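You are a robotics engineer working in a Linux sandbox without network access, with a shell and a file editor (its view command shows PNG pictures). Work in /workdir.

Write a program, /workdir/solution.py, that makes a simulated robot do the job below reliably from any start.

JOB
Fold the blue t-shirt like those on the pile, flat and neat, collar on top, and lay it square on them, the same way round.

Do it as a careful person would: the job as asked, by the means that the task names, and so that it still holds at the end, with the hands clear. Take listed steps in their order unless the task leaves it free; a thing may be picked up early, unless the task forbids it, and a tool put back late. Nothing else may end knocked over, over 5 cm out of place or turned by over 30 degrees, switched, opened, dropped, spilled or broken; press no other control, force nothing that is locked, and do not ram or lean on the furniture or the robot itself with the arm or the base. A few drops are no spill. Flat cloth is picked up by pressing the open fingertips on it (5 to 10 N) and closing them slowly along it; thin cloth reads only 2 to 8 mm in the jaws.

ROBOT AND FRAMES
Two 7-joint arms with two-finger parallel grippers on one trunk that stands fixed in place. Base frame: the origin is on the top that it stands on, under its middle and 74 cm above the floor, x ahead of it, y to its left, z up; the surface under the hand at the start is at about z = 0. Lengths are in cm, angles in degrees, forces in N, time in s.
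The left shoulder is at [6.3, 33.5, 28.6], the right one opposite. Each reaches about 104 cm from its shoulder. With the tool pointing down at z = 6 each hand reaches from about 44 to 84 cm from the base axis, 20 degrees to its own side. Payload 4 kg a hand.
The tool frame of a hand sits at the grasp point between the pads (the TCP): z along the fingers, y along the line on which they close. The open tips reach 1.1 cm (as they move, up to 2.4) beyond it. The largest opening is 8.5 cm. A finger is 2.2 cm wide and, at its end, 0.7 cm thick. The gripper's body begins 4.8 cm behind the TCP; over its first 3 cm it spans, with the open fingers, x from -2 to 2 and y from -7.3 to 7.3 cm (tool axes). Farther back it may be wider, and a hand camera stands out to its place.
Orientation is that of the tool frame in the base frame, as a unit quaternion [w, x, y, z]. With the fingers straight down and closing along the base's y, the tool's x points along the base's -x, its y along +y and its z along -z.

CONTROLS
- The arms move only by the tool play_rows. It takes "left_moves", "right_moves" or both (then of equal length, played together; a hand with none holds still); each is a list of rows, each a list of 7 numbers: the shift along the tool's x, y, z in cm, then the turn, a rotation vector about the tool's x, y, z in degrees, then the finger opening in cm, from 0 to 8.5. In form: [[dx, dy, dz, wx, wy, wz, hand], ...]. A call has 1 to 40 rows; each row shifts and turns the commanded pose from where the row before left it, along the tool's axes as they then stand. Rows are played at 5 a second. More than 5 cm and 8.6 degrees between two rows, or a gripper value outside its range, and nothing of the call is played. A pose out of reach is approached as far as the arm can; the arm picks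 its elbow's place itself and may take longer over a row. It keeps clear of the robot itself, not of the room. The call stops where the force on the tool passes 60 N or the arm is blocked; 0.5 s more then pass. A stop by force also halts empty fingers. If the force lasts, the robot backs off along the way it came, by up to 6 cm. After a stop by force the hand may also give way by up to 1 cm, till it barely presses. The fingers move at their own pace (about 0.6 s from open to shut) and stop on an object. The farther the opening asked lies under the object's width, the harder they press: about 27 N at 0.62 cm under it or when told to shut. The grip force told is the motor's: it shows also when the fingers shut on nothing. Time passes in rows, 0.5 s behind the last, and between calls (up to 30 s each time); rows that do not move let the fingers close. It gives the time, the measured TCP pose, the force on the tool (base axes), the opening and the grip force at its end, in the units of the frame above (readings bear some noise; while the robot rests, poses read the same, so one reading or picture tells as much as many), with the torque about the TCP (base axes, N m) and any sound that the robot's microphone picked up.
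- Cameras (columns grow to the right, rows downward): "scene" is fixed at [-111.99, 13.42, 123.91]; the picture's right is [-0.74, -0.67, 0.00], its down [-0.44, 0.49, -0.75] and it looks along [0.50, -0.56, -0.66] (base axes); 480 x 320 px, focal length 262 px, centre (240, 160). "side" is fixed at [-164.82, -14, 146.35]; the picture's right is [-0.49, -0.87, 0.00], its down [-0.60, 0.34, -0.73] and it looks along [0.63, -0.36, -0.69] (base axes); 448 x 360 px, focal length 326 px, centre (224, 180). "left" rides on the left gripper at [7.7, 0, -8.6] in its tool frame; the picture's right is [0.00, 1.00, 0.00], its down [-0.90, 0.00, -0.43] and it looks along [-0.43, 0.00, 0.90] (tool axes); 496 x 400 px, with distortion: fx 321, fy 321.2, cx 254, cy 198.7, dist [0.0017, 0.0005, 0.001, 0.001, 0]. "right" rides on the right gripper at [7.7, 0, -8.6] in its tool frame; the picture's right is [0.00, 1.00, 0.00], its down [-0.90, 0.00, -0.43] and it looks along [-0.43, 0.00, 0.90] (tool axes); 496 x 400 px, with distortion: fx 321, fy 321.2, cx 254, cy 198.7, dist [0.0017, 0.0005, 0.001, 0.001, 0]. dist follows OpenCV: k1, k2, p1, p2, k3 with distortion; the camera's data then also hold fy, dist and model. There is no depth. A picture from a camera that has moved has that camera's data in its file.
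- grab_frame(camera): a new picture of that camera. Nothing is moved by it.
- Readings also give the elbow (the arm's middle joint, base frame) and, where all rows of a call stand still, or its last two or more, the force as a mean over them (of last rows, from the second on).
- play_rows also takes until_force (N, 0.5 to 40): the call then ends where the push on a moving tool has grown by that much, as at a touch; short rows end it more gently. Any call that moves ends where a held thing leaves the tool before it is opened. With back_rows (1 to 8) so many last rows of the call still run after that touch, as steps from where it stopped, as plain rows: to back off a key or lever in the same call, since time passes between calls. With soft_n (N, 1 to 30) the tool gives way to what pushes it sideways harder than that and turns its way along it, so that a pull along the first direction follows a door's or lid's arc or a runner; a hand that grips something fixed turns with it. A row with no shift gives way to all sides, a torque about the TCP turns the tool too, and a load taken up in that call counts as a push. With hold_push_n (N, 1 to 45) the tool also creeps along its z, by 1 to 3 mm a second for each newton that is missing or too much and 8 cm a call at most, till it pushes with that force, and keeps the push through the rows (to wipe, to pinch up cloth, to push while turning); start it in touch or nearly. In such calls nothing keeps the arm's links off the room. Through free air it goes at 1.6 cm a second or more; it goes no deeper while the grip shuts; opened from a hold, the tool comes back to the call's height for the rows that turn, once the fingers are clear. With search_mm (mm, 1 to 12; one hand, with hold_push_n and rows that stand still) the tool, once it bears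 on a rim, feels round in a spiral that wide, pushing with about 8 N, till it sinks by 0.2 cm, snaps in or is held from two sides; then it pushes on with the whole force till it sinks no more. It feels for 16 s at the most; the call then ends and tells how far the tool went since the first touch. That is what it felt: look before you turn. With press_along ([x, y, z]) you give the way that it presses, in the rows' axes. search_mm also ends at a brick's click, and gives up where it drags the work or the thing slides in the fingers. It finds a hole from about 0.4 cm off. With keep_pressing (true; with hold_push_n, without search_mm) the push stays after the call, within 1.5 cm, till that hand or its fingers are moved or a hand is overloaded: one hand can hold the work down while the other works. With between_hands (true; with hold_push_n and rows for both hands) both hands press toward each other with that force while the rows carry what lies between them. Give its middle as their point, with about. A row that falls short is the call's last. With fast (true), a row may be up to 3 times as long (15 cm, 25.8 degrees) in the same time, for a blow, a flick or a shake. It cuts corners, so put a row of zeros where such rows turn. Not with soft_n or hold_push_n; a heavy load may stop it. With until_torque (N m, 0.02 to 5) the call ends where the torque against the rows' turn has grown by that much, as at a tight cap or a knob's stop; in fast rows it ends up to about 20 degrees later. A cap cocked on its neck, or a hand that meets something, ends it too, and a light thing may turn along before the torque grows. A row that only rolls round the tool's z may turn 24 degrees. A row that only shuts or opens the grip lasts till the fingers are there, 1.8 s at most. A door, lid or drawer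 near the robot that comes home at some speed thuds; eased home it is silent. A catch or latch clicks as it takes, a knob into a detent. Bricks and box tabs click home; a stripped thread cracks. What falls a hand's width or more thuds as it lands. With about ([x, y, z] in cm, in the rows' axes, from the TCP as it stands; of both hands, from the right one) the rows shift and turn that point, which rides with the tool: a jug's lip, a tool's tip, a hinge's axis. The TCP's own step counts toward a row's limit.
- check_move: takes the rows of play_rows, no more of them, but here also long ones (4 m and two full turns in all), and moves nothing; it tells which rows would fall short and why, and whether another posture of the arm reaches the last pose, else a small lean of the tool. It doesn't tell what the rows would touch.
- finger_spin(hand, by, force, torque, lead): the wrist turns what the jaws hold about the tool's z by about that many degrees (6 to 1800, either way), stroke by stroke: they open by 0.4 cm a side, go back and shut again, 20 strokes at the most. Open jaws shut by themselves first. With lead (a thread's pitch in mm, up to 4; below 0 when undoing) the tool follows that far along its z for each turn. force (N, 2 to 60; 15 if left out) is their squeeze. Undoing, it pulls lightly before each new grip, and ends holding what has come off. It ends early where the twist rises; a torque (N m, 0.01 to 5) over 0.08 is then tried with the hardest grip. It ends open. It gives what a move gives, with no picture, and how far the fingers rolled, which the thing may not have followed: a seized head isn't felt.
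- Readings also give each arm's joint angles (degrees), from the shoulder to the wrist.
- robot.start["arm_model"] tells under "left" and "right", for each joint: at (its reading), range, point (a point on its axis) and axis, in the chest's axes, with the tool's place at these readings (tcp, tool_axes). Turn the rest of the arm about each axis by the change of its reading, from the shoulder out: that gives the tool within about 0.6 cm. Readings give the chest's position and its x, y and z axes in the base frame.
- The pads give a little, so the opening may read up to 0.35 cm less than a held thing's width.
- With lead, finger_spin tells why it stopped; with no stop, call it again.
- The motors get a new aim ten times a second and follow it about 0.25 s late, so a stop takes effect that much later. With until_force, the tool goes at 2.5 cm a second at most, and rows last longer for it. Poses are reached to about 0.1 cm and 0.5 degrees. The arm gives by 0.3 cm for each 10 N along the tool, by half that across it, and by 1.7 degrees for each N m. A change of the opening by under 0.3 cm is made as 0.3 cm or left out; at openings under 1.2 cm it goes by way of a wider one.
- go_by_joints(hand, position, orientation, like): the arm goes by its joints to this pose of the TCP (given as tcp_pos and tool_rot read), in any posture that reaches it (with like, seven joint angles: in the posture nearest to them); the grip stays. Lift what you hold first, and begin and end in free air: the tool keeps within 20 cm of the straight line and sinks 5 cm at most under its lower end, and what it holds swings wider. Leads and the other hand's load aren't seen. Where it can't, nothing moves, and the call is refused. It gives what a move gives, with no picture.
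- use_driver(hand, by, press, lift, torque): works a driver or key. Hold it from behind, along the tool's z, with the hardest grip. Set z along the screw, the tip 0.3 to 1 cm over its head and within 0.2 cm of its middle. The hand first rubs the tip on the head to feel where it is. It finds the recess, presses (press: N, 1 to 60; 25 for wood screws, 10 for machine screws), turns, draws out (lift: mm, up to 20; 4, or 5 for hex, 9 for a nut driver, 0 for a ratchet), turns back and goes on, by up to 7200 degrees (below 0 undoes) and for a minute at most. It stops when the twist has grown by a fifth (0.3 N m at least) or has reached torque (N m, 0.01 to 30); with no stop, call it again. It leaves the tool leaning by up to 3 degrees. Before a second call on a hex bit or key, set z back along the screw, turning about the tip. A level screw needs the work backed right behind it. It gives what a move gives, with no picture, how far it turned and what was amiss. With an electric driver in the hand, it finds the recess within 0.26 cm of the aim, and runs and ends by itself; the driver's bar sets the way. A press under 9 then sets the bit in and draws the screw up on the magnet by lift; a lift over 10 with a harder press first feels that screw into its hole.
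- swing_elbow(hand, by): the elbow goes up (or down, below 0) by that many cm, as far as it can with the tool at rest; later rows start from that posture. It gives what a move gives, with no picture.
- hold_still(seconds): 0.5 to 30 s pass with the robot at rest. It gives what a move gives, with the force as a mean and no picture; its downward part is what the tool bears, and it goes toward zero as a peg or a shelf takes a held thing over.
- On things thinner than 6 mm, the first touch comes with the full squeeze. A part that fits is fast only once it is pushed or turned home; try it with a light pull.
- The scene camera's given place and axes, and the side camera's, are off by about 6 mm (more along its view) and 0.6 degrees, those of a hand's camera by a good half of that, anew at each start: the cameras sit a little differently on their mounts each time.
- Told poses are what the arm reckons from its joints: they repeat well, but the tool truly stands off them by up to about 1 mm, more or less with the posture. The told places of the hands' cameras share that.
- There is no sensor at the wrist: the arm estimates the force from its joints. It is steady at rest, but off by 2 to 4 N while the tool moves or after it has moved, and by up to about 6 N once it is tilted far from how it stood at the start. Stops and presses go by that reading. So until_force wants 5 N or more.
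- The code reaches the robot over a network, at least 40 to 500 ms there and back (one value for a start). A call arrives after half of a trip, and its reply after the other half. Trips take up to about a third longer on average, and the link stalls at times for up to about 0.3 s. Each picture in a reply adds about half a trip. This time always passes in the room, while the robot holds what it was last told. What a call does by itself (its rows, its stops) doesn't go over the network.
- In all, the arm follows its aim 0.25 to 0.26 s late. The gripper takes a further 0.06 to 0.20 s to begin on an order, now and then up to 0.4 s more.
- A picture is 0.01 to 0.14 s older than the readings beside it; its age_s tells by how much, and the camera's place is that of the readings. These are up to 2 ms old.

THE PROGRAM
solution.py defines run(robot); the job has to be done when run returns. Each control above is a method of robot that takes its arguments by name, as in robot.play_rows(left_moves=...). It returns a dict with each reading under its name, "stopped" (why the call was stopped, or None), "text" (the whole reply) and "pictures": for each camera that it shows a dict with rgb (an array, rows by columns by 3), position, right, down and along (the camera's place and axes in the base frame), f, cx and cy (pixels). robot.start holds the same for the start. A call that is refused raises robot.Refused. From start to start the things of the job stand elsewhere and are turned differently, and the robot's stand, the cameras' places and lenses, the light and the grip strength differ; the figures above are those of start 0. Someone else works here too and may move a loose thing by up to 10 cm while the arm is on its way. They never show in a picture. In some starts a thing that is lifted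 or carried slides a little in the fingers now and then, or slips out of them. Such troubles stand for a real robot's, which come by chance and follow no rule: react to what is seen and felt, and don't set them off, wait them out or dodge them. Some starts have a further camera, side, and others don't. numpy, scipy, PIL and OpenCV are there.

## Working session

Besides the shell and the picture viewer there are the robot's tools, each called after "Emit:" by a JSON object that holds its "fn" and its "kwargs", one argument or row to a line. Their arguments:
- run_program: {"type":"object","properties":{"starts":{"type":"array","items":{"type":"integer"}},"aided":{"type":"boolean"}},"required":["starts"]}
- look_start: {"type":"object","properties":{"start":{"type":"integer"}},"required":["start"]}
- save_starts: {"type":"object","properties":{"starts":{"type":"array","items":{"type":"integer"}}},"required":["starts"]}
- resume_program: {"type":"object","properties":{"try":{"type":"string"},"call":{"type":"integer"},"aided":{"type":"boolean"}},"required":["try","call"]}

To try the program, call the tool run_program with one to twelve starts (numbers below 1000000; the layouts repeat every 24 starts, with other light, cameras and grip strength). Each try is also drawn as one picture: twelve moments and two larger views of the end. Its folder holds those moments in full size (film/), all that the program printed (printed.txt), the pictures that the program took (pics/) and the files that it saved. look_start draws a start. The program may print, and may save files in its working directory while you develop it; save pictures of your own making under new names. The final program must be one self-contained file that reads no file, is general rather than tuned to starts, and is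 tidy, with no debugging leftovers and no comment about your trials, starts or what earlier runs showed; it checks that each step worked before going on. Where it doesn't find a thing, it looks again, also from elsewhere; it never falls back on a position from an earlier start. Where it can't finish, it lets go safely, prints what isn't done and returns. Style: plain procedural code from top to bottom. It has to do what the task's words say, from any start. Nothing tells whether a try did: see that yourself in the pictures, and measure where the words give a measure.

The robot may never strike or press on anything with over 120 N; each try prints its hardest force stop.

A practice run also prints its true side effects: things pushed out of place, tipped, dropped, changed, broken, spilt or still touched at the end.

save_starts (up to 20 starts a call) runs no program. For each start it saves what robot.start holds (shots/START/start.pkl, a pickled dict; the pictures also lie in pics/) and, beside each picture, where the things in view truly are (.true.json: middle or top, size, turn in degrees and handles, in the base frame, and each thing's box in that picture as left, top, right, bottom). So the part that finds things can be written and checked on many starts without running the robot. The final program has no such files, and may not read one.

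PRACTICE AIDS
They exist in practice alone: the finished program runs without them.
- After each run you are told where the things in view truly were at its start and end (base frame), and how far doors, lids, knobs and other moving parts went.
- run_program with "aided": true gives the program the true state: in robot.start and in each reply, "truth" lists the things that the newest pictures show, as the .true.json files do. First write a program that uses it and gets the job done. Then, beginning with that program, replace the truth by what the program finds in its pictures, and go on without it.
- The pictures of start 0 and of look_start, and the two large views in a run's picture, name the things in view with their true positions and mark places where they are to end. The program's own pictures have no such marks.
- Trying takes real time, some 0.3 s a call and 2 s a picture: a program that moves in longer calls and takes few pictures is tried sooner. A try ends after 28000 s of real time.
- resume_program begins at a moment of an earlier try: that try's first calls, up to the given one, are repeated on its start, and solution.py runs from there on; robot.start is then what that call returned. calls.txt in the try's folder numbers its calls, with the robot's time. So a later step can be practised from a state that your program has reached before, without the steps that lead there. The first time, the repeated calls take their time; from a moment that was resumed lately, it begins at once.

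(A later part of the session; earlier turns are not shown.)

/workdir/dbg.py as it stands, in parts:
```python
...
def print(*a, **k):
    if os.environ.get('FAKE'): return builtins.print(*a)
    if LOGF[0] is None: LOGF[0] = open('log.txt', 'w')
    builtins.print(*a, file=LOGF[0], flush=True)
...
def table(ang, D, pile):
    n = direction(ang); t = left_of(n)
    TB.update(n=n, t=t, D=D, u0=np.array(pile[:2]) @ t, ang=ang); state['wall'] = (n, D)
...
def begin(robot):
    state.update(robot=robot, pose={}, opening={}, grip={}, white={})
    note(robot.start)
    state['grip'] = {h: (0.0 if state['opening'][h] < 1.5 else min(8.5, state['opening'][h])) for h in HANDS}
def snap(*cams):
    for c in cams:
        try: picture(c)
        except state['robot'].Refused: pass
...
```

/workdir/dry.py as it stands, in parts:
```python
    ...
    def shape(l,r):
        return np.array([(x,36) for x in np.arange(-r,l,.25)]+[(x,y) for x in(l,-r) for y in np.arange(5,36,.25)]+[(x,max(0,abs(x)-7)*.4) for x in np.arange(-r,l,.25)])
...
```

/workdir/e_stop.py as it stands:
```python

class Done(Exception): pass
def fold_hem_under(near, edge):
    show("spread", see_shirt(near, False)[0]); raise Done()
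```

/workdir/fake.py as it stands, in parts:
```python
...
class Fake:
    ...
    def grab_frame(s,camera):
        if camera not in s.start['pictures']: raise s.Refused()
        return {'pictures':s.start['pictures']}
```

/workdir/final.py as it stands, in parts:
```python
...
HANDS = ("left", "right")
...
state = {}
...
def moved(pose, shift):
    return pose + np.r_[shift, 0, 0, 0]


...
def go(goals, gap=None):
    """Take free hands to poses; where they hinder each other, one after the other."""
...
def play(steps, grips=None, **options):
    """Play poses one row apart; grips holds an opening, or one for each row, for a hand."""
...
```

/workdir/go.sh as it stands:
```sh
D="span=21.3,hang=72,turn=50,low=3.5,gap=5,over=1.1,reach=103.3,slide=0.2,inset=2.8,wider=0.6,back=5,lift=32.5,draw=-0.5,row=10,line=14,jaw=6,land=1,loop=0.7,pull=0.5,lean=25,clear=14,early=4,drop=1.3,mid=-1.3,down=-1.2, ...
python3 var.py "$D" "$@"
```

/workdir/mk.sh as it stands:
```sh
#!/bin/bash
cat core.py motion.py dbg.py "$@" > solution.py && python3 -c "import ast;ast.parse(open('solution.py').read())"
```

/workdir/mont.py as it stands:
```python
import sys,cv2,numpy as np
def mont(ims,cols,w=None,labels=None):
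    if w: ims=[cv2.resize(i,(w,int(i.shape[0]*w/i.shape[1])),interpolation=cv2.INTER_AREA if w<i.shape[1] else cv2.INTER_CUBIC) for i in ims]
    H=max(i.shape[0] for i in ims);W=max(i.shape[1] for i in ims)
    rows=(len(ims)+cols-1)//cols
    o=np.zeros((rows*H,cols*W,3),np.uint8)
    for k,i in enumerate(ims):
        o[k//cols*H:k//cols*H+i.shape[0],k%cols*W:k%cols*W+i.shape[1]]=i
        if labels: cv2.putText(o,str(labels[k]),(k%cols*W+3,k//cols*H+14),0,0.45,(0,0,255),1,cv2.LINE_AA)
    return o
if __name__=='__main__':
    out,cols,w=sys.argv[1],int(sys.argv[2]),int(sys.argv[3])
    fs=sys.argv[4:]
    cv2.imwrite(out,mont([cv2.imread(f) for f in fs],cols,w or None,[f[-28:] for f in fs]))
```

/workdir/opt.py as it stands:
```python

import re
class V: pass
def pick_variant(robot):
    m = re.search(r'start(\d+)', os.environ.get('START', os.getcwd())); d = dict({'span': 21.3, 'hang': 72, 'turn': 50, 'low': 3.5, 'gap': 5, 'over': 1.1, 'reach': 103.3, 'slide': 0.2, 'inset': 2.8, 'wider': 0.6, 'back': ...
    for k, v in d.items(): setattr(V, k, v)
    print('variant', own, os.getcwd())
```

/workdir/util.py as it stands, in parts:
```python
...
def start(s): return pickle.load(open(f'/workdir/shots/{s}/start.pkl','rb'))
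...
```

View /workdir/v/b.png

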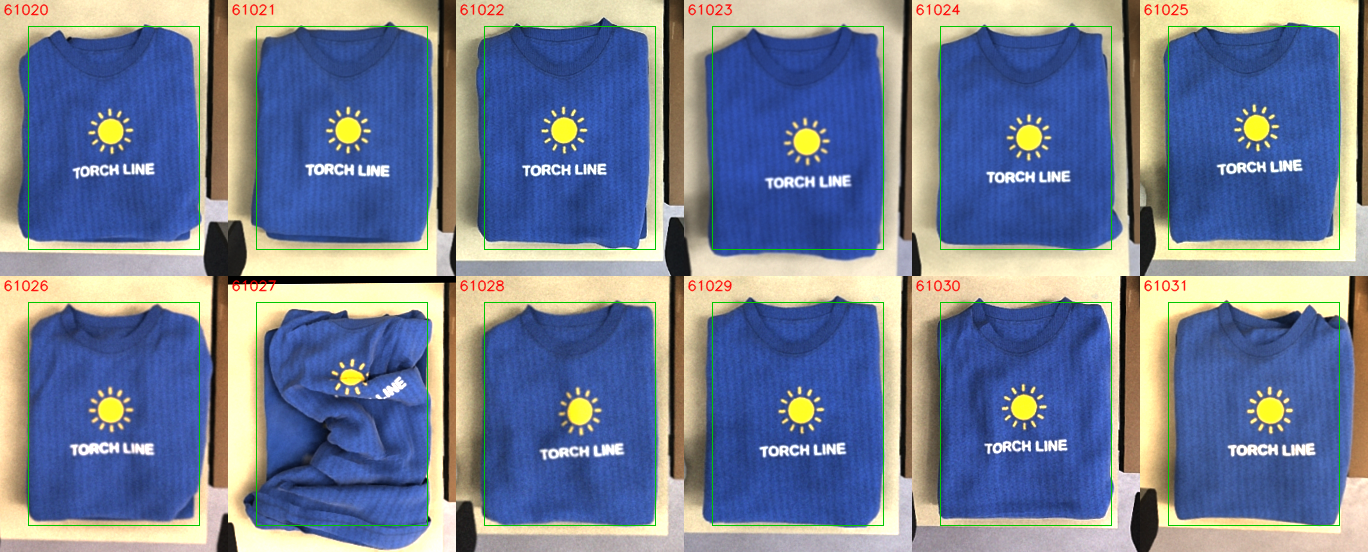

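View /workdir/v/a.png

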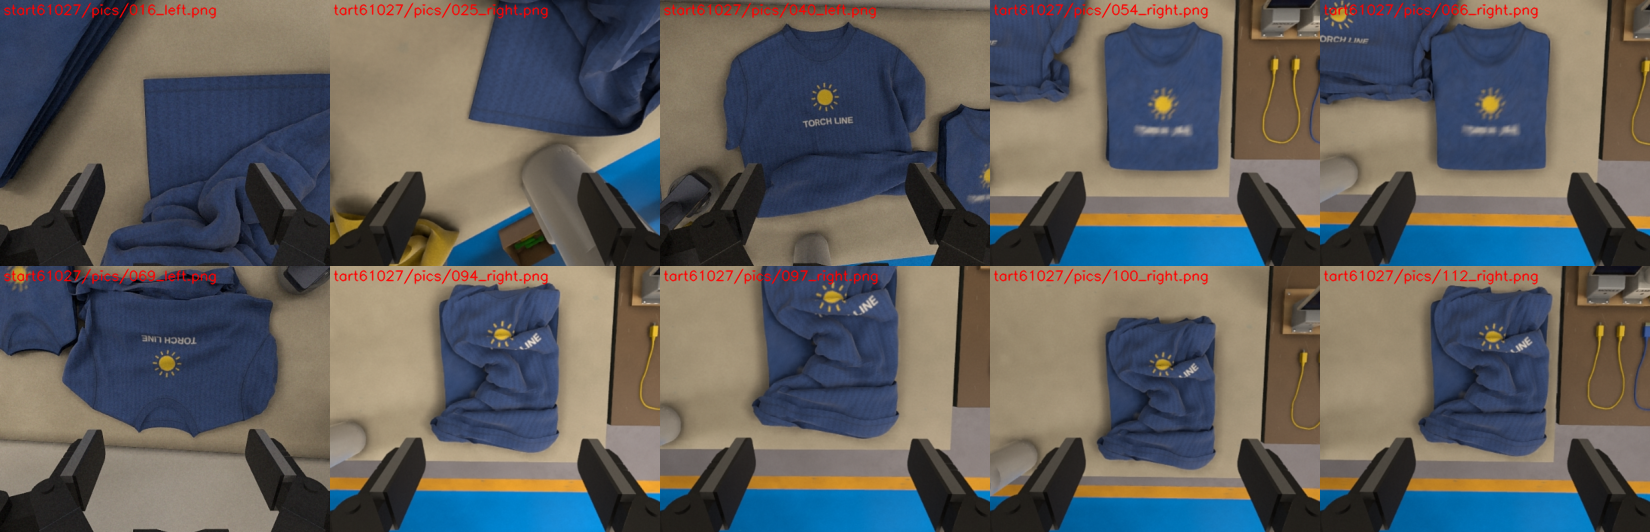

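```bash
cd /workdir && cat runs/058_start61027/calls.txt | tr '\n' ';' | cut -c1-2500; echo; ls runs/058_start61027 runs/058_start61027/film; python3 mont.py v/a.png 2 800 runs/058_start61027/pics/{040_left,069_left}.png; cat rp.py | head -40; cat util.py | head -40
```

```text
1 2.0 s play_rows;2 2.1 s grab_frame;3 2.3 s grab_frame;4 3.7 s play_rows;5 3.8 s grab_frame;6 5.5 s play_rows;7 10.0 s play_rows;8 11.2 s play_rows;9 17.0 s play_rows;10 18.6 s play_rows;11 18.7 s grab_frame;12 20.5 s play_rows;13 20.6 s grab_frame;14 24.8 s play_rows;15 25.9 s hold_still;16 27.7 s play_rows;17 28.9 s go_by_joints;18 29.9 s play_rows;19 33.0 s play_rows;20 33.1 s grab_frame;21 37.4 s play_rows;22 38.5 s hold_still;23 49.0 s play_rows;24 50.1 s hold_still;25 53.3 s go_by_joints;26 62.2 s play_rows;27 63.0 s play_rows;28 65.4 s play_rows;29 68.2 s play_rows;30 71.5 s play_rows;31 71.5 s grab_frame;32 74.7 s play_rows;33 76.8 s swing_elbow;34 80.7 s play_rows;35 81.8 s hold_still;36 86.1 s play_rows;37 90.6 s play_rows;38 93.2 s play_rows;39 95.1 s play_rows;40 97.7 s play_rows;41 97.8 s grab_frame;42 99.0 s play_rows;43 102.3 s play_rows;44 103.6 s play_rows;45 106.7 s play_rows;46 108.7 s play_rows;47 109.9 s play_rows;48 111.3 s play_rows;49 114.6 s play_rows;50 114.7 s grab_frame;51 117.5 s play_rows;52 119.8 s play_rows;53 119.9 s grab_frame;54 124.7 s play_rows;55 126.2 s swing_elbow;56 129.3 s play_rows;57 130.4 s hold_still;58 137.7 s play_rows;59 138.9 s hold_still;60 147.5 s play_rows;61 150.7 s play_rows;62 153.8 s play_rows;63 156.5 s play_rows;64 166.1 s play_rows;65 174.1 s play_rows;66 175.7 s play_rows;67 184.5 s play_rows;68 192.4 s play_rows;69 193.4 s play_rows;70 195.3 s play_rows;71 195.4 s grab_frame;72 196.6 s play_rows;73 197.7 s play_rows;74 197.8 s grab_frame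;75 198.9 s play_rows;76 200.2 s play_rows;77 200.3 s grab_frame;78 204.7 s play_rows;79 206.0 s play_rows;80 208.9 s play_rows;81 210.1 s play_rows;82 213.0 s play_rows;83 214.9 s play_rows;84 216.2 s play_rows;85 218.2 s play_rows;86 221.3 s play_rows;87 221.4 s grab_frame;

runs/058_start61027:
calls.txt
film
film.png
pics
printed.txt
solution.py

runs/058_start61027/film:
00_0s.png
01_11s.png
02_30s.png
03_49s.png
04_68s.png
05_86s.png
06_99s.png
07_125s.png
08_148s.png
09_166s.png
10_205s.png
11_221s.png
# rp.py RUN cols scale kind: raw pictures of a run
import sys,glob;from util import *
run=sorted(glob.glob(f'runs/{sys.argv[1]}*'))[-1];fs=sorted(glob.glob(f'{run}/pics/*_{sys.argv[4] if len(sys.argv)>4 else "right"}.png'));k=float(sys.argv[3])
cv2.imwrite('v/a.png',mont([cv2.resize((lambda i:i[::-1,::-1] if json.load(open(f[:-4]+".json"))["down"][2]>0 else i)(cv2.imread(f)),None,fx=k,fy=k,interpolation=cv2.INTER_AREA) for f in fs],int(sys.argv[2]),None,[f[-13:-10] for f in fs]))
import numpy as np,cv2,pickle,json
from mont import mont
def proj(c,P):
    d=np.asarray(P,float)-np.asarray(c['position'])
    z=d@np.asarray(c['along']);x=d@np.asarray(c['right'])/z;y=d@np.asarray(c['down'])/z
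    if 'dist' in c:
        k1,k2,p1,p2,k3=c['dist'];r=x*x+y*y;g=1+k1*r+k2*r*r+k3*r**3
        x,y=x*g+2*p1*x*y+p2*(r+2*x*x),y*g+p1*(r+2*y*y)+2*p2*x*y
    return np.stack([c['cx']+c['f']*x,c['cy']+c.get('fy',c['f'])*y],-1),z
def ortho(c,x0=-40,x1=100,y0=-100,y1=70,s=4,z=0):
    # rows: x from x1 down to x0; cols: y from y1 to y0
    X,Y=np.meshgrid(np.arange(x1,x0,-1/s),np.arange(y1,y0,-1/s),indexing='ij')
    uv,d=proj(c,np.stack([X,Y,np.full_like(X,z)],-1))
    uv[d<1]=-1000
    uv=uv.astype(np.float32)
    return cv2.remap(np.ascontiguousarray(c['rgb'][...,::-1]),uv[...,0],uv[...,1],cv2.INTER_LINEAR)
def grid(im,x0=-40,x1=100,y0=-100,y1=70,s=4,step=20):
    for x in range(int(np.ceil(x0/step))*step,int(x1)+1,step):
        for y in range(int(np.ceil(y0/step))*step,int(y1)+1,step):
            cv2.drawMarker(im,(int((y1-y)*s),int((x1-x)*s)),(0,0,255),0,6)
        cv2.putText(im,str(x),(0,int((x1-x)*s)),0,.35,(0,255,255))
    for y in range(int(np.ceil(y0/step))*step,int(y1)+1,step): cv2.putText(im,str(y),(int((y1-y)*s),10),0,.35,(0,255,255))
    return im
def start(s): return pickle.load(open(f'/workdir/shots/{s}/start.pkl','rb'))
def loadpic(path):
    c=json.load(open(path[:-4]+'.json'));c['rgb']=cv2.imread(path)[...,::-1].copy();return c
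LAY=pickle.load(open('/workdir/layouts.pkl','rb'))
def tframe(s):
    L=LAY[s%24];a=45 if L['a']>20 else 0;D=45 if a else 65
    n=np.array([np.cos(np.radians(a)),np.sin(np.radians(a)),0]);t=np.array([-n[1],n[0],0]);u0=np.array(L['pile']['centre'])@t
    return lambda u,w,z:(np.asarray(u)[...,None]+u0)*t+(D-np.asarray(w)[...,None])*n+[0,0,z]
def tortho(c,s,z=1,u0=-22,u1=90,w0=-3,w1=72,k=8,g=True):
    U,W=np.meshgrid(np.arange(u1,u0,-1/k),np.arange(w0,w1,1/k))
    uv,d=proj(c,tframe(s)(U,W,z));uv[d<1]=-1000;uv=uv.astype(np.float32)
    im=cv2.remap(np.ascontiguousarray(c['rgb'][...,::-1]),uv[...,0],uv[...,1],cv2.INTER_CUBIC)
    if g:
        for u in range(int(np.ceil(u0/10))*10,int(u1)+1,10):
            cv2.putText(im,str(u),(int((u1-u)*k)-8,12),0,.4,(0,255,255))
            for w in range(int(np.ceil(w0/10))*10,int(w1),10): cv2.drawMarker(im,(int((u1-u)*k),int((w-w0)*k)),(0,0,255),0,6)
        for w in range(int(np.ceil(w0/10))*10,int(w1),10): cv2.putText(im,str(w),(0,int((w-w0)*k)+4),0,.4,(0,255,255))
```

View /workdir/v/a.png

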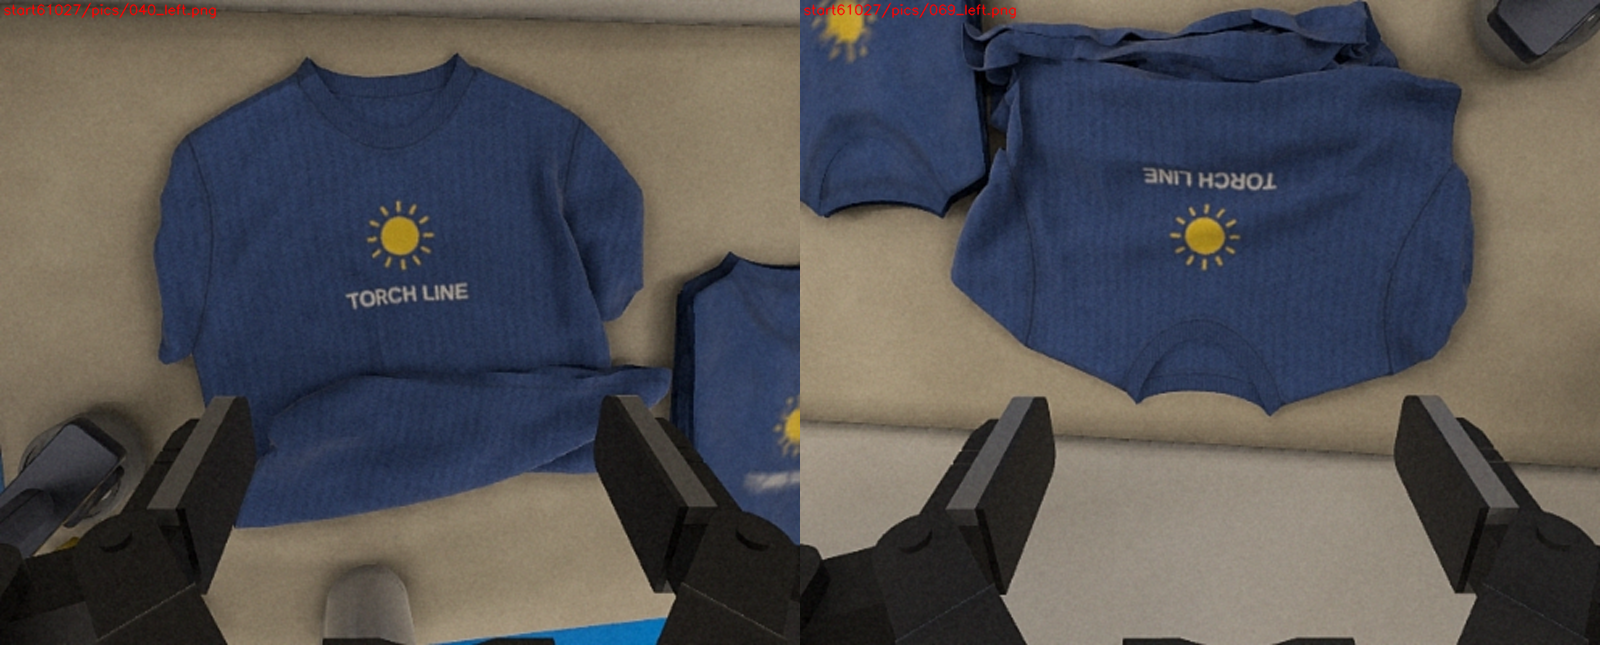

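```bash
cd /workdir && bash go.sh; ./mk.sh opt.py job.py e_stop.py; cat dbg.py | head -90; cat e_again.py | head -30
```

```text
import time, builtins, traceback, sys
LOGF = [None]
def print(*a, **k):
    if os.environ.get('FAKE'): return builtins.print(*a)
    if LOGF[0] is None: LOGF[0] = open('log.txt', 'w')
    builtins.print(*a, file=LOGF[0], flush=True)
def guarded(f):
    def g(robot):
        try: f(robot)
        except Exception as e:
            print(traceback.format_exc()); builtins.print('EXC', repr(e)[:150])
    return g
T0 = time.time()
TB = {}
def table(ang, D, pile):
    n = direction(ang); t = left_of(n)
    TB.update(n=n, t=t, D=D, u0=np.array(pile[:2]) @ t, ang=ang); state['wall'] = (n, D)
def T(u, w, z=None):
    p = TB['t'] * (u + TB['u0']) + TB['n'] * (TB['D'] - w)
    return p if z is None else np.r_[p, z]
def UW(p):
    p = np.array(p, float)
    if not TB: return p[:3].round(1).tolist()
    return np.r_[p[:2] @ TB['t'] - TB['u0'], TB['D'] - p[:2] @ TB['n'], p[2:3]].round(1).tolist()
def log(tag):
    r = state['reply']
    print(f"[{time.time()-T0:.0f}s t={r.get('t')}] {tag}", r['stopped'] or '', *[f"{h[0]}:{UW(r[h+'_tcp_pos'])} {state['pose'][h][3:].round().astype(int).tolist()} F{np.round(r[h+'_ft_force']).astype(int).tolist()} o{r[h+'_opening']}" for h in HANDS], *[f'{k}: {v}' for k, v in r.items() if 'reach' in k or 'sound' in k or 'short' in k or 'clear' in k], flush=True)
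    print('      J', *[f"{np.round(r[h+'_joint angles']).astype(int).tolist()} dE{np.linalg.norm(arm_joints(h,state['pose'][h][None])[0][0]-r[h+'_elbow']):.0f} c{strain(h,state['pose'][h][None],state['pose'][other(h)])[0]:.0f}" for h in HANDS], *[f"{h[0]}err{np.abs(q-r[h+'_joint angles']).max():.0f} w{w:.0f}" for h,(q,w) in state.pop('pred',{}).items()])
def log_truth(r):
    for t in r.get('truth', []):
        if t['name'] == 'blue t-shirt':
            s = f"   own {[UW(c) for c in t['own_corners']]} neck {UW(t['neck'])} open {t['lies_open']} top {t['top_z']}"
            if s != state.get('tr'): print(s); state['tr'] = s
        if t['name'].startswith('folded') and t['centre'][2] > 2: print('   slab', UW(t['centre']), round(t['yaw'] + 90 - TB['ang'], 1))
def begin(robot):
    state.update(robot=robot, pose={}, opening={}, grip={}, white={})
    note(robot.start)
    state['grip'] = {h: (0.0 if state['opening'][h] < 1.5 else min(8.5, state['opening'][h])) for h in HANDS}
def snap(*cams):
    for c in cams:
        try: picture(c)
        except state['robot'].Refused: pass
def hold(s):
    note(state['robot'].hold_still(seconds=s)); log('hold')

def log_plan(ways, choices):
    for h in choices:
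        c = [strain(h, p[None], q)[0] for p, q in zip(ways[h], ways[other(h)])]
        if max(c) > 8 or VERBOSE: print('   plan', h, np.round(c).astype(int).tolist(), 'worst', UW(ways[h][int(np.argmax(c))]), ways[h][int(np.argmax(c))][3:].round())
VERBOSE = False

import pickle, os
NK = [0]
def keep(cam):
    NK[0] += 1
    pickle.dump((cam, dict(state['pose']), state.get('wall')), open(f'cam{NK[0]:02d}.pkl', 'wb'))
    print('   cam', NK[0])
def truth_table(robot):
    tr = robot.start.get('truth')
    if not tr: return
    pile = max((t for t in tr if t['name'].startswith('folded')), key=lambda t: t['centre'][2], default=None)
    if pile: print('   true pile', UW(pile['centre']), pile['yaw'] + 90 - TB['ang'])
def anchor(xy):
    w = state['wall']; table(heading(w[0]), w[1], xy); state['wall'] = w
    print('   R', UW(SHOULDER['right']), 'pole', UW([0, 0]), 'L', UW(SHOULDER['left']))
def film(*cams):
    for c in cams or ('scene',):
        try: log_truth(state['robot'].grab_frame(camera=c))
        except state['robot'].Refused: pass
def show(tag, *xs):
    def f(x):
        if isinstance(x, dict): return {k: f(v) for k, v in x.items() if k not in ('cloth', 'view')}
        if isinstance(x, tuple) and len(x) == 2 and np.shape(x[0]) == np.shape(x[1]) == (2,): return ('F', UW(x[0]), round(float(wrap(heading(-x[1]) - heading(state['wall'][0]))), 1))
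        if isinstance(x, (list, tuple)): return [f(v) for v in x]
        if isinstance(x, np.ndarray): return UW(x) if x.ndim == 1 else x.round(1).tolist()
        return round(float(x), 2) if isinstance(x, (float, np.floating)) else x
    print('   *', tag, *[f(x) for x in xs], flush=True)

def predict(steps, first):
    state['pred'] = {}
    if not state.get('wall'): return
    for h, poses in steps.items():
        q = np.array([state['reply'][h + '_joint angles']], float); w = 99
        for p in poses[first:first + 40]:
            q = follow(h, q, p); w = min(w, from_wall(linkage(h, q)[0][0, 3]))
        state['pred'][h] = q[0], w

def stereo():

def setup(robot):
    state.update(robot=robot, pose={}, opening={}, white={}, grip={hand: 8.5 for hand in HANDS}, home=None)
    note(robot.start)
    state['wall'] = (np.array([1.0, 0]), 65.0)
    anchor(np.array([17.7, -59.1]))
    state['top'] = 3.9
    state['pile'] = {'frame': (np.array([54.31098066, -47.44160251]), np.array([-0.99825828, -0.05899504])), 'width': 27.4, 'length': 35.43,
                     'sun_at': np.array([-0.065, 19.17]), 'print_height': 3.1, 'print_turn': 0.0}


def see_stack():
    pile = state["pile"]
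    height = state["top"] + 1.5
    frame, rim = see_print(place(pile["frame"], *pile["sun_at"]), height)
    pile.update(sun_at=local(pile["frame"], frame[0]), print_height=height,
                print_turn=wrap(heading(frame[1]) - heading(pile["frame"][1])))
    show("end", pile["frame"])
    return local(pile["frame"], np.array([place(frame, *point) for point in rim]))

def report():
    rim = see_stack(); x, y = rim.T
    print('   RIM left', [round(float(x[(y > a) & (y < a + 4)].max()), 1) for a in range(3, 35, 4)], 'right', [round(float(x[(y > a) & (y < a + 4)].min()), 1) for a in range(3, 35, 4)], 'y', y.min().round(1), y.max().round(1))
    film('right')
    return rim

def roll_again():
    pile, top = state["pile"], state["top"]
    rows = np.array([10.0, pile["length"] - 3.5])
    gap, inner = 5.0, 6.0
```

Emit:
{"fn": "run_program", "kwargs": {
  "starts": [61027],
  "aided": true
}}

```text
start 61027: the program ran to its end; ended at 71 s after 32 calls; force stops 0; side effects: none; picture: runs/059_start61027/film.png
truly, at the start (base frame, cm): blue t-shirt middle [31.8, -23.2, 3.3], its own corners (two of the hem, then the upper outer ends) [[37.6, -44.2, 0.2], [11.5, -18.0, 0.2], [34.7, -10.5, 0.1], [41.6, -20.6, 0.1]], the middle of its top edge [34.9, -21.1, 7.3], 25% lying open; folded blue t-shirt middle [56.0, -54.7, 2.9], turned -45.0 degrees; folded blue t-shirt middle [56.9, -53.3, 0.9], turned -48.0 degrees
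truly, at the end (base frame, cm): blue t-shirt middle [30.9, -14.9, 1.0], its own corners (two of the hem, then the upper outer ends) [[4.1, -12.3, 0.9], [34.4, -44.3, 1.1], [54.5, -22.8, 0.1], [21.5, 7.9, 0.1]], the middle of its top edge [50.8, 5.2, 0.2], 66% lying open; folded blue t-shirt middle [56.0, -54.7, 2.9], turned -45.0 degrees; folded blue t-shirt middle [56.9, -53.3, 0.9], turned -48.0 degrees
EXC Done()
```

```bash
cd /workdir && grep -vE '^\s+J' runs/059_start61027/log.txt | tail -22 | cut -c1-230; cat > solution.py <<'E'
def run(robot):
    print(robot.start["text"][:1500])
    for c in ("scene", "side", "left", "right"):
        try:
            r = robot.grab_frame(camera=c)
        except robot.Refused:
            pass
E
```

```text
[178s t=52.7] posture  l:[63.9, 14.6, 73.4] [60, 0, 245] F[0, -4, -2] o0.28 r:[20.5, 15.3, 72.9] [60, 15, 334] F[0, -1, -3] o0.36
[219s t=61.7] play  l:[64.7, 48.7, 9.0] [-30, -15, 245] F[0, 1, 1] o0.24 r:[23.0, 49.5, 9.2] [0, -15, 320] F[-1, 0, -1] o0.32
[223s t=62.5] play  l:[64.7, 48.8, 6.0] [-30, -15, 245] F[-1, 2, 0] o0.24 r:[23.0, 49.5, 6.3] [0, -15, 320] F[-2, 1, -1] o0.32
[231s t=65.0] play  l:[64.2, 47.3, 15.9] [-30, -15, 245] F[-1, 2, 2] o3.04 r:[23.6, 48.9, 16.2] [0, -15, 320] F[-2, 0, -2] o3.04
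[232s t=67.9] play  l:[64.2, 47.3, 15.9] [-30, -15, 245] F[-1, 2, 2] o3.04 r:[-8.5, 37.9, 43.5] [31, 37, 230] F[2, -3, -2] o8.52
[234s t=71.0] play  l:[49.6, 30.2, 44.8] [19, 9, 225] F[0, -2, -1] o8.52 r:[-8.5, 37.9, 43.6] [31, 36, 230] F[1, -2, -3] o8.52
   cam 7
   * spread ('F', [45.0, 3.7], -1.3)
Traceback (most recent call last):
  File "solution.py", line 853, in g
    try: f(robot)
         ~^^^^^^^
  File "solution.py", line 1509, in run
    fold_onto_pile()
    ~~~~~~~~~~~~~~^^
  File "solution.py", line 1484, in fold_onto_pile
    near = fold_hem_under(spread_shirt(cams, edge + 26), edge if left > PILE_PLAY else -np.inf)
  File "solution.py", line 1522, in fold_hem_under
    show("spread", see_shirt(near, False)[0]); raise Done()
                                               ^^^^^^^^^^^^
<run_path>.Done
```

Emit:
{"fn": "resume_program", "kwargs": {
  "try": "058_start61027",
  "call": 26,
  "aided": true
}}

```text
start 61027: the program ran to its end; ended at 63 s after 4 calls; force stops 0; side effects: works tee is still touched; picture: runs/060_start61027/film.png
truly, at the start (base frame, cm): blue t-shirt middle [31.8, -23.2, 3.3], its own corners (two of the hem, then the upper outer ends) [[37.6, -44.2, 0.2], [11.5, -18.0, 0.2], [34.7, -10.5, 0.1], [41.6, -20.6, 0.1]], the middle of its top edge [34.9, -21.1, 7.3], 25% lying open; folded blue t-shirt middle [56.0, -54.7, 2.9], turned -45.0 degrees; folded blue t-shirt middle [56.9, -53.3, 0.9], turned -48.0 degrees
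truly, at the end (base frame, cm): blue t-shirt middle [30.8, -15.5, 1.3], its own corners (two of the hem, then the upper outer ends) [[4.5, -11.1, 5.2], [34.7, -44.7, 5.9], [55.7, -22.5, 0.1], [22.7, 4.7, 0.2]], the middle of its top edge [49.7, 5.1, 0.2], 66% lying open; duster middle [-10.6, -12.3, 1.7], its own corners [[-10.7, -4.7, 0.1], [-3.1, -5.6, 1.1], [-14.5, -18.3, 0.1], [-21.3, -11.6, 0.1]], 24% lying open; folded blue t-shirt middle [56.0, -54.7, 2.9], turned -45.0 degrees; folded blue t-shirt middle [56.9, -53.3, 0.9], turned -48.0 degrees
t: 62.2
left_tcp_pos: [6.46, -12.25, 9.01]
left_tool_rot: [-0.028, 0.808, 0.513, -0.287]
left_ft_force: [0.4, 0.1, 1.4]
left_ft_torque: [-0.31, -0.4, 0.12]
left_opening: 0.28
left_grip_force: 37.7
left_joint angles: [66.7, 36.9, -0.6, 113.7, -55.4, 41.5, -85.5]
left_elbow: [16.5, 9.99, 62.18]
right_tcp_pos: [35.24, -42.07, 9.17]
right_tool_rot: [0.045, 0.343, 0.93, -0.121]
right_ft_force: [-3.3, 1.2, -0.3]
right_ft_torque: [0.07, -0.26, 0.1]
right_opening: 0.28
right_grip_force: 32.0
right_joint angles: [13.9, 22.7, 20.8, 133.2, 16.7, 24.9, 129.7]
right_elbow: [22.1, -29.59, 67.3]
left joints allow a turn about the tool's z of: [360.0, -100.0]
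right joints allow a turn about the tool's z of: [350.0, -100.0]
chest position: [-0.02, 0.01, 28.58]
chest axes: [[1.0, 0.0, 0.0], [0.0, 1.0, 0.0], [0.0, 0.0, 1.0]]
```

```bash
cd /workdir && ls runs/060_start61027/pics; python3 mont.py v/a.png 3 520 $(ls runs/060_start61027/pics/*.png | tail -n 4) $(ls runs/059_start61027/pics/*_left.png | tail -n 1) runs/058_start61027/film/04_68s.png
```

```text
036_scene.json
036_scene.png
037_side.json
037_side.png
038_left.json
038_left.png
039_right.json
039_right.png
```

View /workdir/v/a.png

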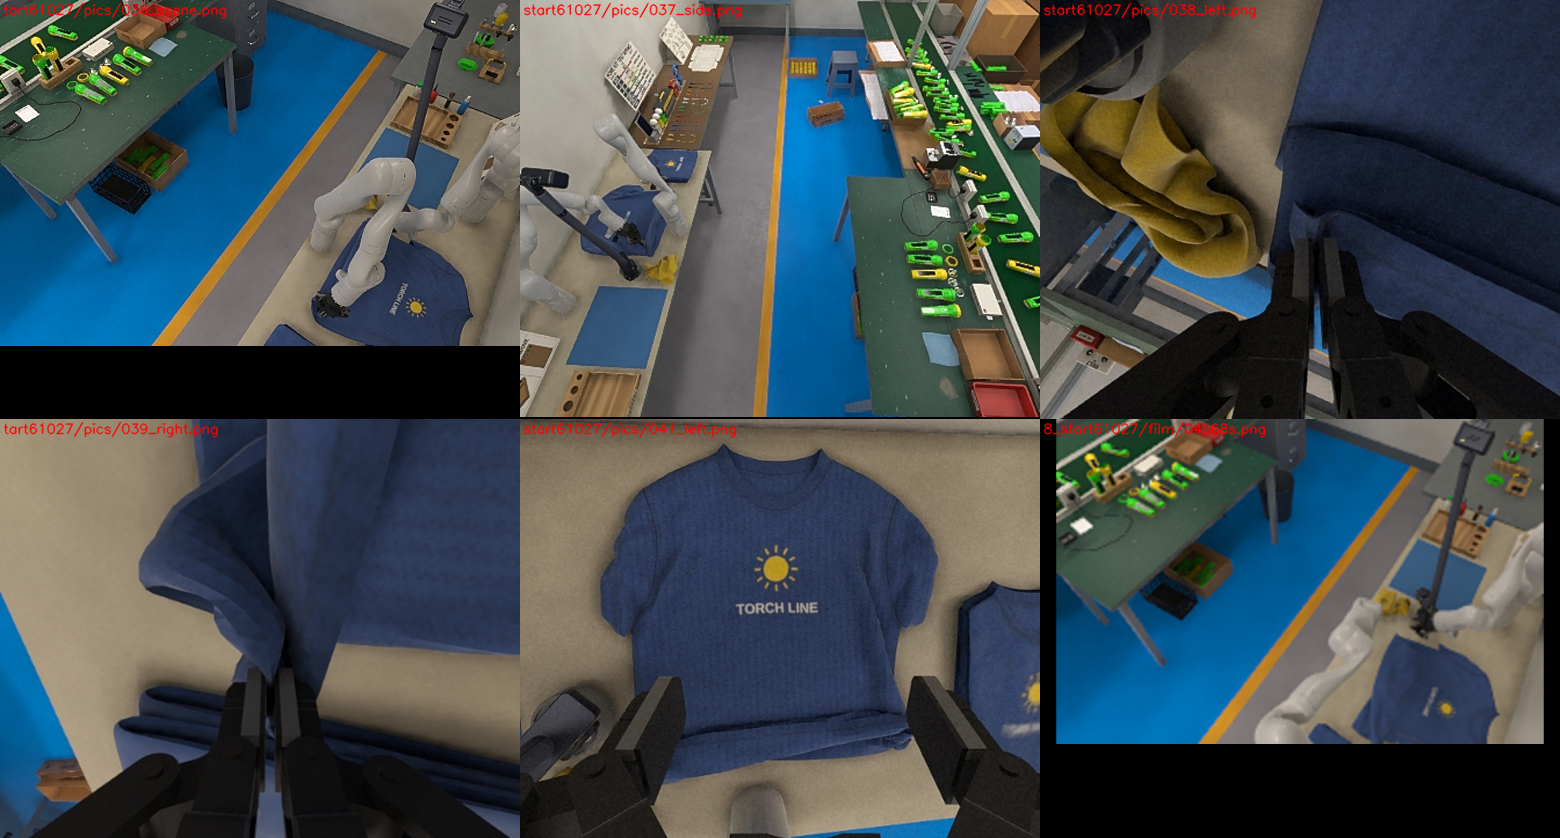

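Emit:
{"fn": "resume_program", "kwargs": {
  "try": "058_start61027",
  "call": 28,
  "aided": true
}}

```text
start 61027: the program ran to its end; ended at 66 s after 4 calls; force stops 0; side effects: works tee is still touched; picture: runs/061_start61027/film.png
truly, at the start (base frame, cm): blue t-shirt middle [31.8, -23.2, 3.3], its own corners (two of the hem, then the upper outer ends) [[37.6, -44.2, 0.2], [11.5, -18.0, 0.2], [34.7, -10.5, 0.1], [41.6, -20.6, 0.1]], the middle of its top edge [34.9, -21.1, 7.3], 25% lying open; folded blue t-shirt middle [56.0, -54.7, 2.9], turned -45.0 degrees; folded blue t-shirt middle [56.9, -53.3, 0.9], turned -48.0 degrees
truly, at the end (base frame, cm): blue t-shirt middle [31.1, -15.4, 1.2], its own corners (two of the hem, then the upper outer ends) [[6.4, -12.0, 3.0], [37.4, -38.3, 11.1], [55.7, -22.5, 0.1], [22.7, 4.7, 0.2]], the middle of its top edge [49.7, 5.1, 0.2], 66% lying open; duster middle [-10.6, -12.3, 1.7], its own corners [[-10.7, -4.7, 0.1], [-3.1, -5.6, 1.1], [-14.5, -18.3, 0.1], [-21.3, -11.6, 0.1]], 24% lying open; folded blue t-shirt middle [56.0, -54.7, 2.9], turned -45.0 degrees; folded blue t-shirt middle [56.9, -53.3, 0.9], turned -48.0 degrees
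t: 65.4
left_tcp_pos: [7.72, -11.32, 15.88]
left_tool_rot: [-0.028, 0.809, 0.513, -0.285]
left_ft_force: [-0.4, 0.2, 1.1]
left_ft_torque: [-0.04, 0.0, -0.2]
left_opening: 2.96
left_grip_force: 0.0
left_joint angles: [67.1, 28.2, 2.8, 111.3, -47.3, 50.6, -95.3]
left_elbow: [14.2, 14.89, 65.68]
right_tcp_pos: [35.31, -41.53, 16.29]
right_tool_rot: [0.044, 0.342, 0.931, -0.122]
right_ft_force: [-1.9, 2.0, -1.6]
right_ft_torque: [-0.11, -0.22, 0.05]
right_opening: 3.0
right_grip_force: 0.1
right_joint angles: [16.5, 11.8, 21.0, 127.4, 16.2, 41.7, 131.5]
right_elbow: [14.6, -30.99, 69.7]
left joints allow a turn about the tool's z of: [360.0, -90.0]
right joints allow a turn about the tool's z of: [330.0, -50.0]
chest position: [-0.02, 0.01, 28.58]
chest axes: [[1.0, 0.0, 0.0], [0.0, 1.0, 0.0], [0.0, 0.0, 1.0]]
```

```bash
cd /workdir && python3 mont.py v/a.png 4 420 $(ls runs/061_start61027/pics/*.png | tail -n 4)
```

```text
(no output)
```

View /workdir/v/a.png

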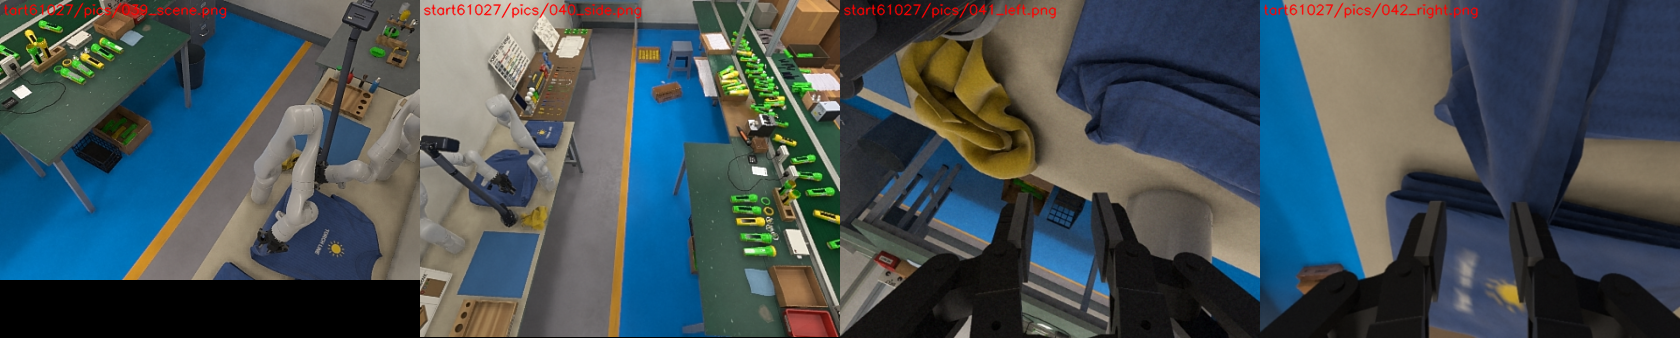

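```bash
cd /workdir && cat > e_rel.py <<'E'

def corners():
    r = state['robot'].grab_frame(camera='scene')
    for t in r.get('truth', []):
        if t['name'] == 'blue t-shirt': builtins.print('corners', t['own_corners'][:2], 'tcp', state['pose']['right'][:3].round(1), state['opening'])

@guarded
def run(robot):
    begin(robot); table(45, 45, np.array([56.0, -54.7]))
    corners()
    steps = {h: [moved(state['pose'][h], [0, 0, z]) for z in (0.15, 0.3, 0.45, 0.6)] for h in HANDS}
    play(steps, dict.fromkeys(HANDS, 8.5)); corners()
    steps = {h: [moved(state['pose'][h], [0, 0, z]) for z in (2, 5.5, 10)] for h in HANDS}
    play(steps); corners()
    steps = {h: [moved(state['pose'][h], [0, 0, z]) for z in (5, 10, 15)] for h in HANDS}
    play(steps); corners()
E
./mk.sh e_rel.py
```

```text
(no output)
```

Emit:
{"fn": "resume_program", "kwargs": {
  "try": "058_start61027",
  "call": 27,
  "aided": true
}}

```text
start 61027: the program ran to its end; ended at 67 s after 7 calls; force stops 0; side effects: none; picture: runs/062_start61027/film.png
truly, at the start (base frame, cm): blue t-shirt middle [31.8, -23.2, 3.3], its own corners (two of the hem, then the upper outer ends) [[37.6, -44.2, 0.2], [11.5, -18.0, 0.2], [34.7, -10.5, 0.1], [41.6, -20.6, 0.1]], the middle of its top edge [34.9, -21.1, 7.3], 25% lying open; folded blue t-shirt middle [56.0, -54.7, 2.9], turned -45.0 degrees; folded blue t-shirt middle [56.9, -53.3, 0.9], turned -48.0 degrees
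truly, at the end (base frame, cm): blue t-shirt middle [30.8, -15.5, 0.9], its own corners (two of the hem, then the upper outer ends) [[4.6, -11.4, 2.7], [38.0, -42.0, 0.5], [55.7, -22.5, 0.1], [22.7, 4.7, 0.2]], the middle of its top edge [49.7, 5.1, 0.2], 66% lying open; duster middle [-10.6, -12.3, 1.7], its own corners [[-10.7, -4.7, 0.1], [-3.1, -5.6, 1.1], [-14.5, -18.3, 0.1], [-21.3, -11.6, 0.1]], 24% lying open; folded blue t-shirt middle [56.0, -54.7, 2.9], turned -45.0 degrees; folded blue t-shirt middle [56.9, -53.3, 0.9], turned -48.0 degrees
corners [[4.4, -11.0, 2.5], [34.6, -44.8, 2.9]] tcp [ 35.2 -42.2   6.2] {'left': 0.28, 'right': 0.28}
corners [[4.6, -11.4, 2.7], [38.0, -42.0, 0.5]] tcp [ 35.3 -42.3   6.9] {'left': 8.52, 'right': 8.52}
corners [[4.6, -11.4, 2.7], [38.0, -42.0, 0.5]] tcp [ 35.3 -42.4  16.9] {'left': 8.52, 'right': 8.52}
corners [[4.6, -11.4, 2.7], [38.0, -42.0, 0.5]] tcp [ 35.4 -42.2  31.9] {'left': 8.52, 'right': 8.52}
```

```bash
cd /workdir && cat > e_rel.py <<'E'

def corners():
    r = state['robot'].grab_frame(camera='scene')
    for t in r.get('truth', []):
        if t['name'] == 'blue t-shirt': builtins.print('corners', t['own_corners'][:2], 'tcp', state['pose']['right'][:3].round(1), state['opening'])

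@guarded
def run(robot):
    begin(robot); table(45, 45, np.array([56.0, -54.7]))
    corners()
    steps = {h: [moved(state['pose'][h], [0, 0, z]) for z in (0.15, 0.3, 0.45, 0.6)] for h in HANDS}
    play(steps, dict.fromkeys(HANDS, 8.5)); corners(); snap('right')
    for _ in range(3):
        steps = {h: [moved(state['pose'][h], [0, 0, z]) for z in (3, 6)] for h in HANDS}
        play(steps); corners(); snap('right')
    go({'left': state['pose']['left'] + [0, 0, 10, 0, 0, 0]}); snap('left', 'side')
E
./mk.sh e_rel.py
```

```text
(no output)
```

Emit:
{"fn": "resume_program", "kwargs": {
  "try": "058_start61027",
  "call": 28,
  "aided": true
}}

```text
start 61027: the program ran to its end; ended at 73 s after 16 calls; force stops 0; side effects: none; picture: runs/063_start61027/film.png
truly, at the start (base frame, cm): blue t-shirt middle [31.8, -23.2, 3.3], its own corners (two of the hem, then the upper outer ends) [[37.6, -44.2, 0.2], [11.5, -18.0, 0.2], [34.7, -10.5, 0.1], [41.6, -20.6, 0.1]], the middle of its top edge [34.9, -21.1, 7.3], 25% lying open; folded blue t-shirt middle [56.0, -54.7, 2.9], turned -45.0 degrees; folded blue t-shirt middle [56.9, -53.3, 0.9], turned -48.0 degrees
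truly, at the end (base frame, cm): blue t-shirt middle [31.4, -15.1, 0.8], its own corners (two of the hem, then the upper outer ends) [[7.8, -11.2, 2.9], [38.4, -32.9, 0.7], [55.7, -22.5, 0.1], [22.7, 4.7, 0.2]], the middle of its top edge [49.6, 5.1, 0.2], 66% lying open; folded blue t-shirt middle [56.0, -54.7, 2.9], turned -45.0 degrees; folded blue t-shirt middle [56.9, -53.3, 0.9], turned -48.0 degrees
corners [[6.4, -12.0, 3.0], [37.3, -38.2, 11.2]] tcp [ 35.3 -41.5  16.3] {'left': 2.96, 'right': 3.0}
corners [[6.8, -11.6, 2.9], [38.5, -36.1, 12.3]] tcp [ 35.3 -41.5  16.9] {'left': 8.52, 'right': 8.52}
corners [[7.8, -11.1, 2.9], [38.4, -32.9, 0.7]] tcp [ 35.3 -41.4  22.9] {'left': 8.52, 'right': 8.52}
corners [[7.8, -11.2, 2.9], [38.4, -32.9, 0.7]] tcp [ 35.3 -41.4  28.8] {'left': 8.52, 'right': 8.52}
corners [[7.8, -11.2, 2.9], [38.4, -32.9, 0.7]] tcp [ 35.3 -41.5  34.9] {'left': 8.52, 'right': 8.52}
EXC KeyError('side')
```

```bash
cd /workdir && python3 - <<'E'
import cv2
from mont import mont
ims=[cv2.imread(f'runs/058_start61027/film/{n}.png') for n in ('05_86s','06_99s','07_125s','08_148s','09_166s','10_205s')]
print(ims[0].shape)
H,W=ims[0].shape[:2]
cv2.imwrite('v/a.png',mont([cv2.resize(i[H//3:,W//2-20:],None,fx=2,fy=2,interpolation=cv2.INTER_CUBIC) for i in ims],3))
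E
```

```text
(400, 640, 3)
```

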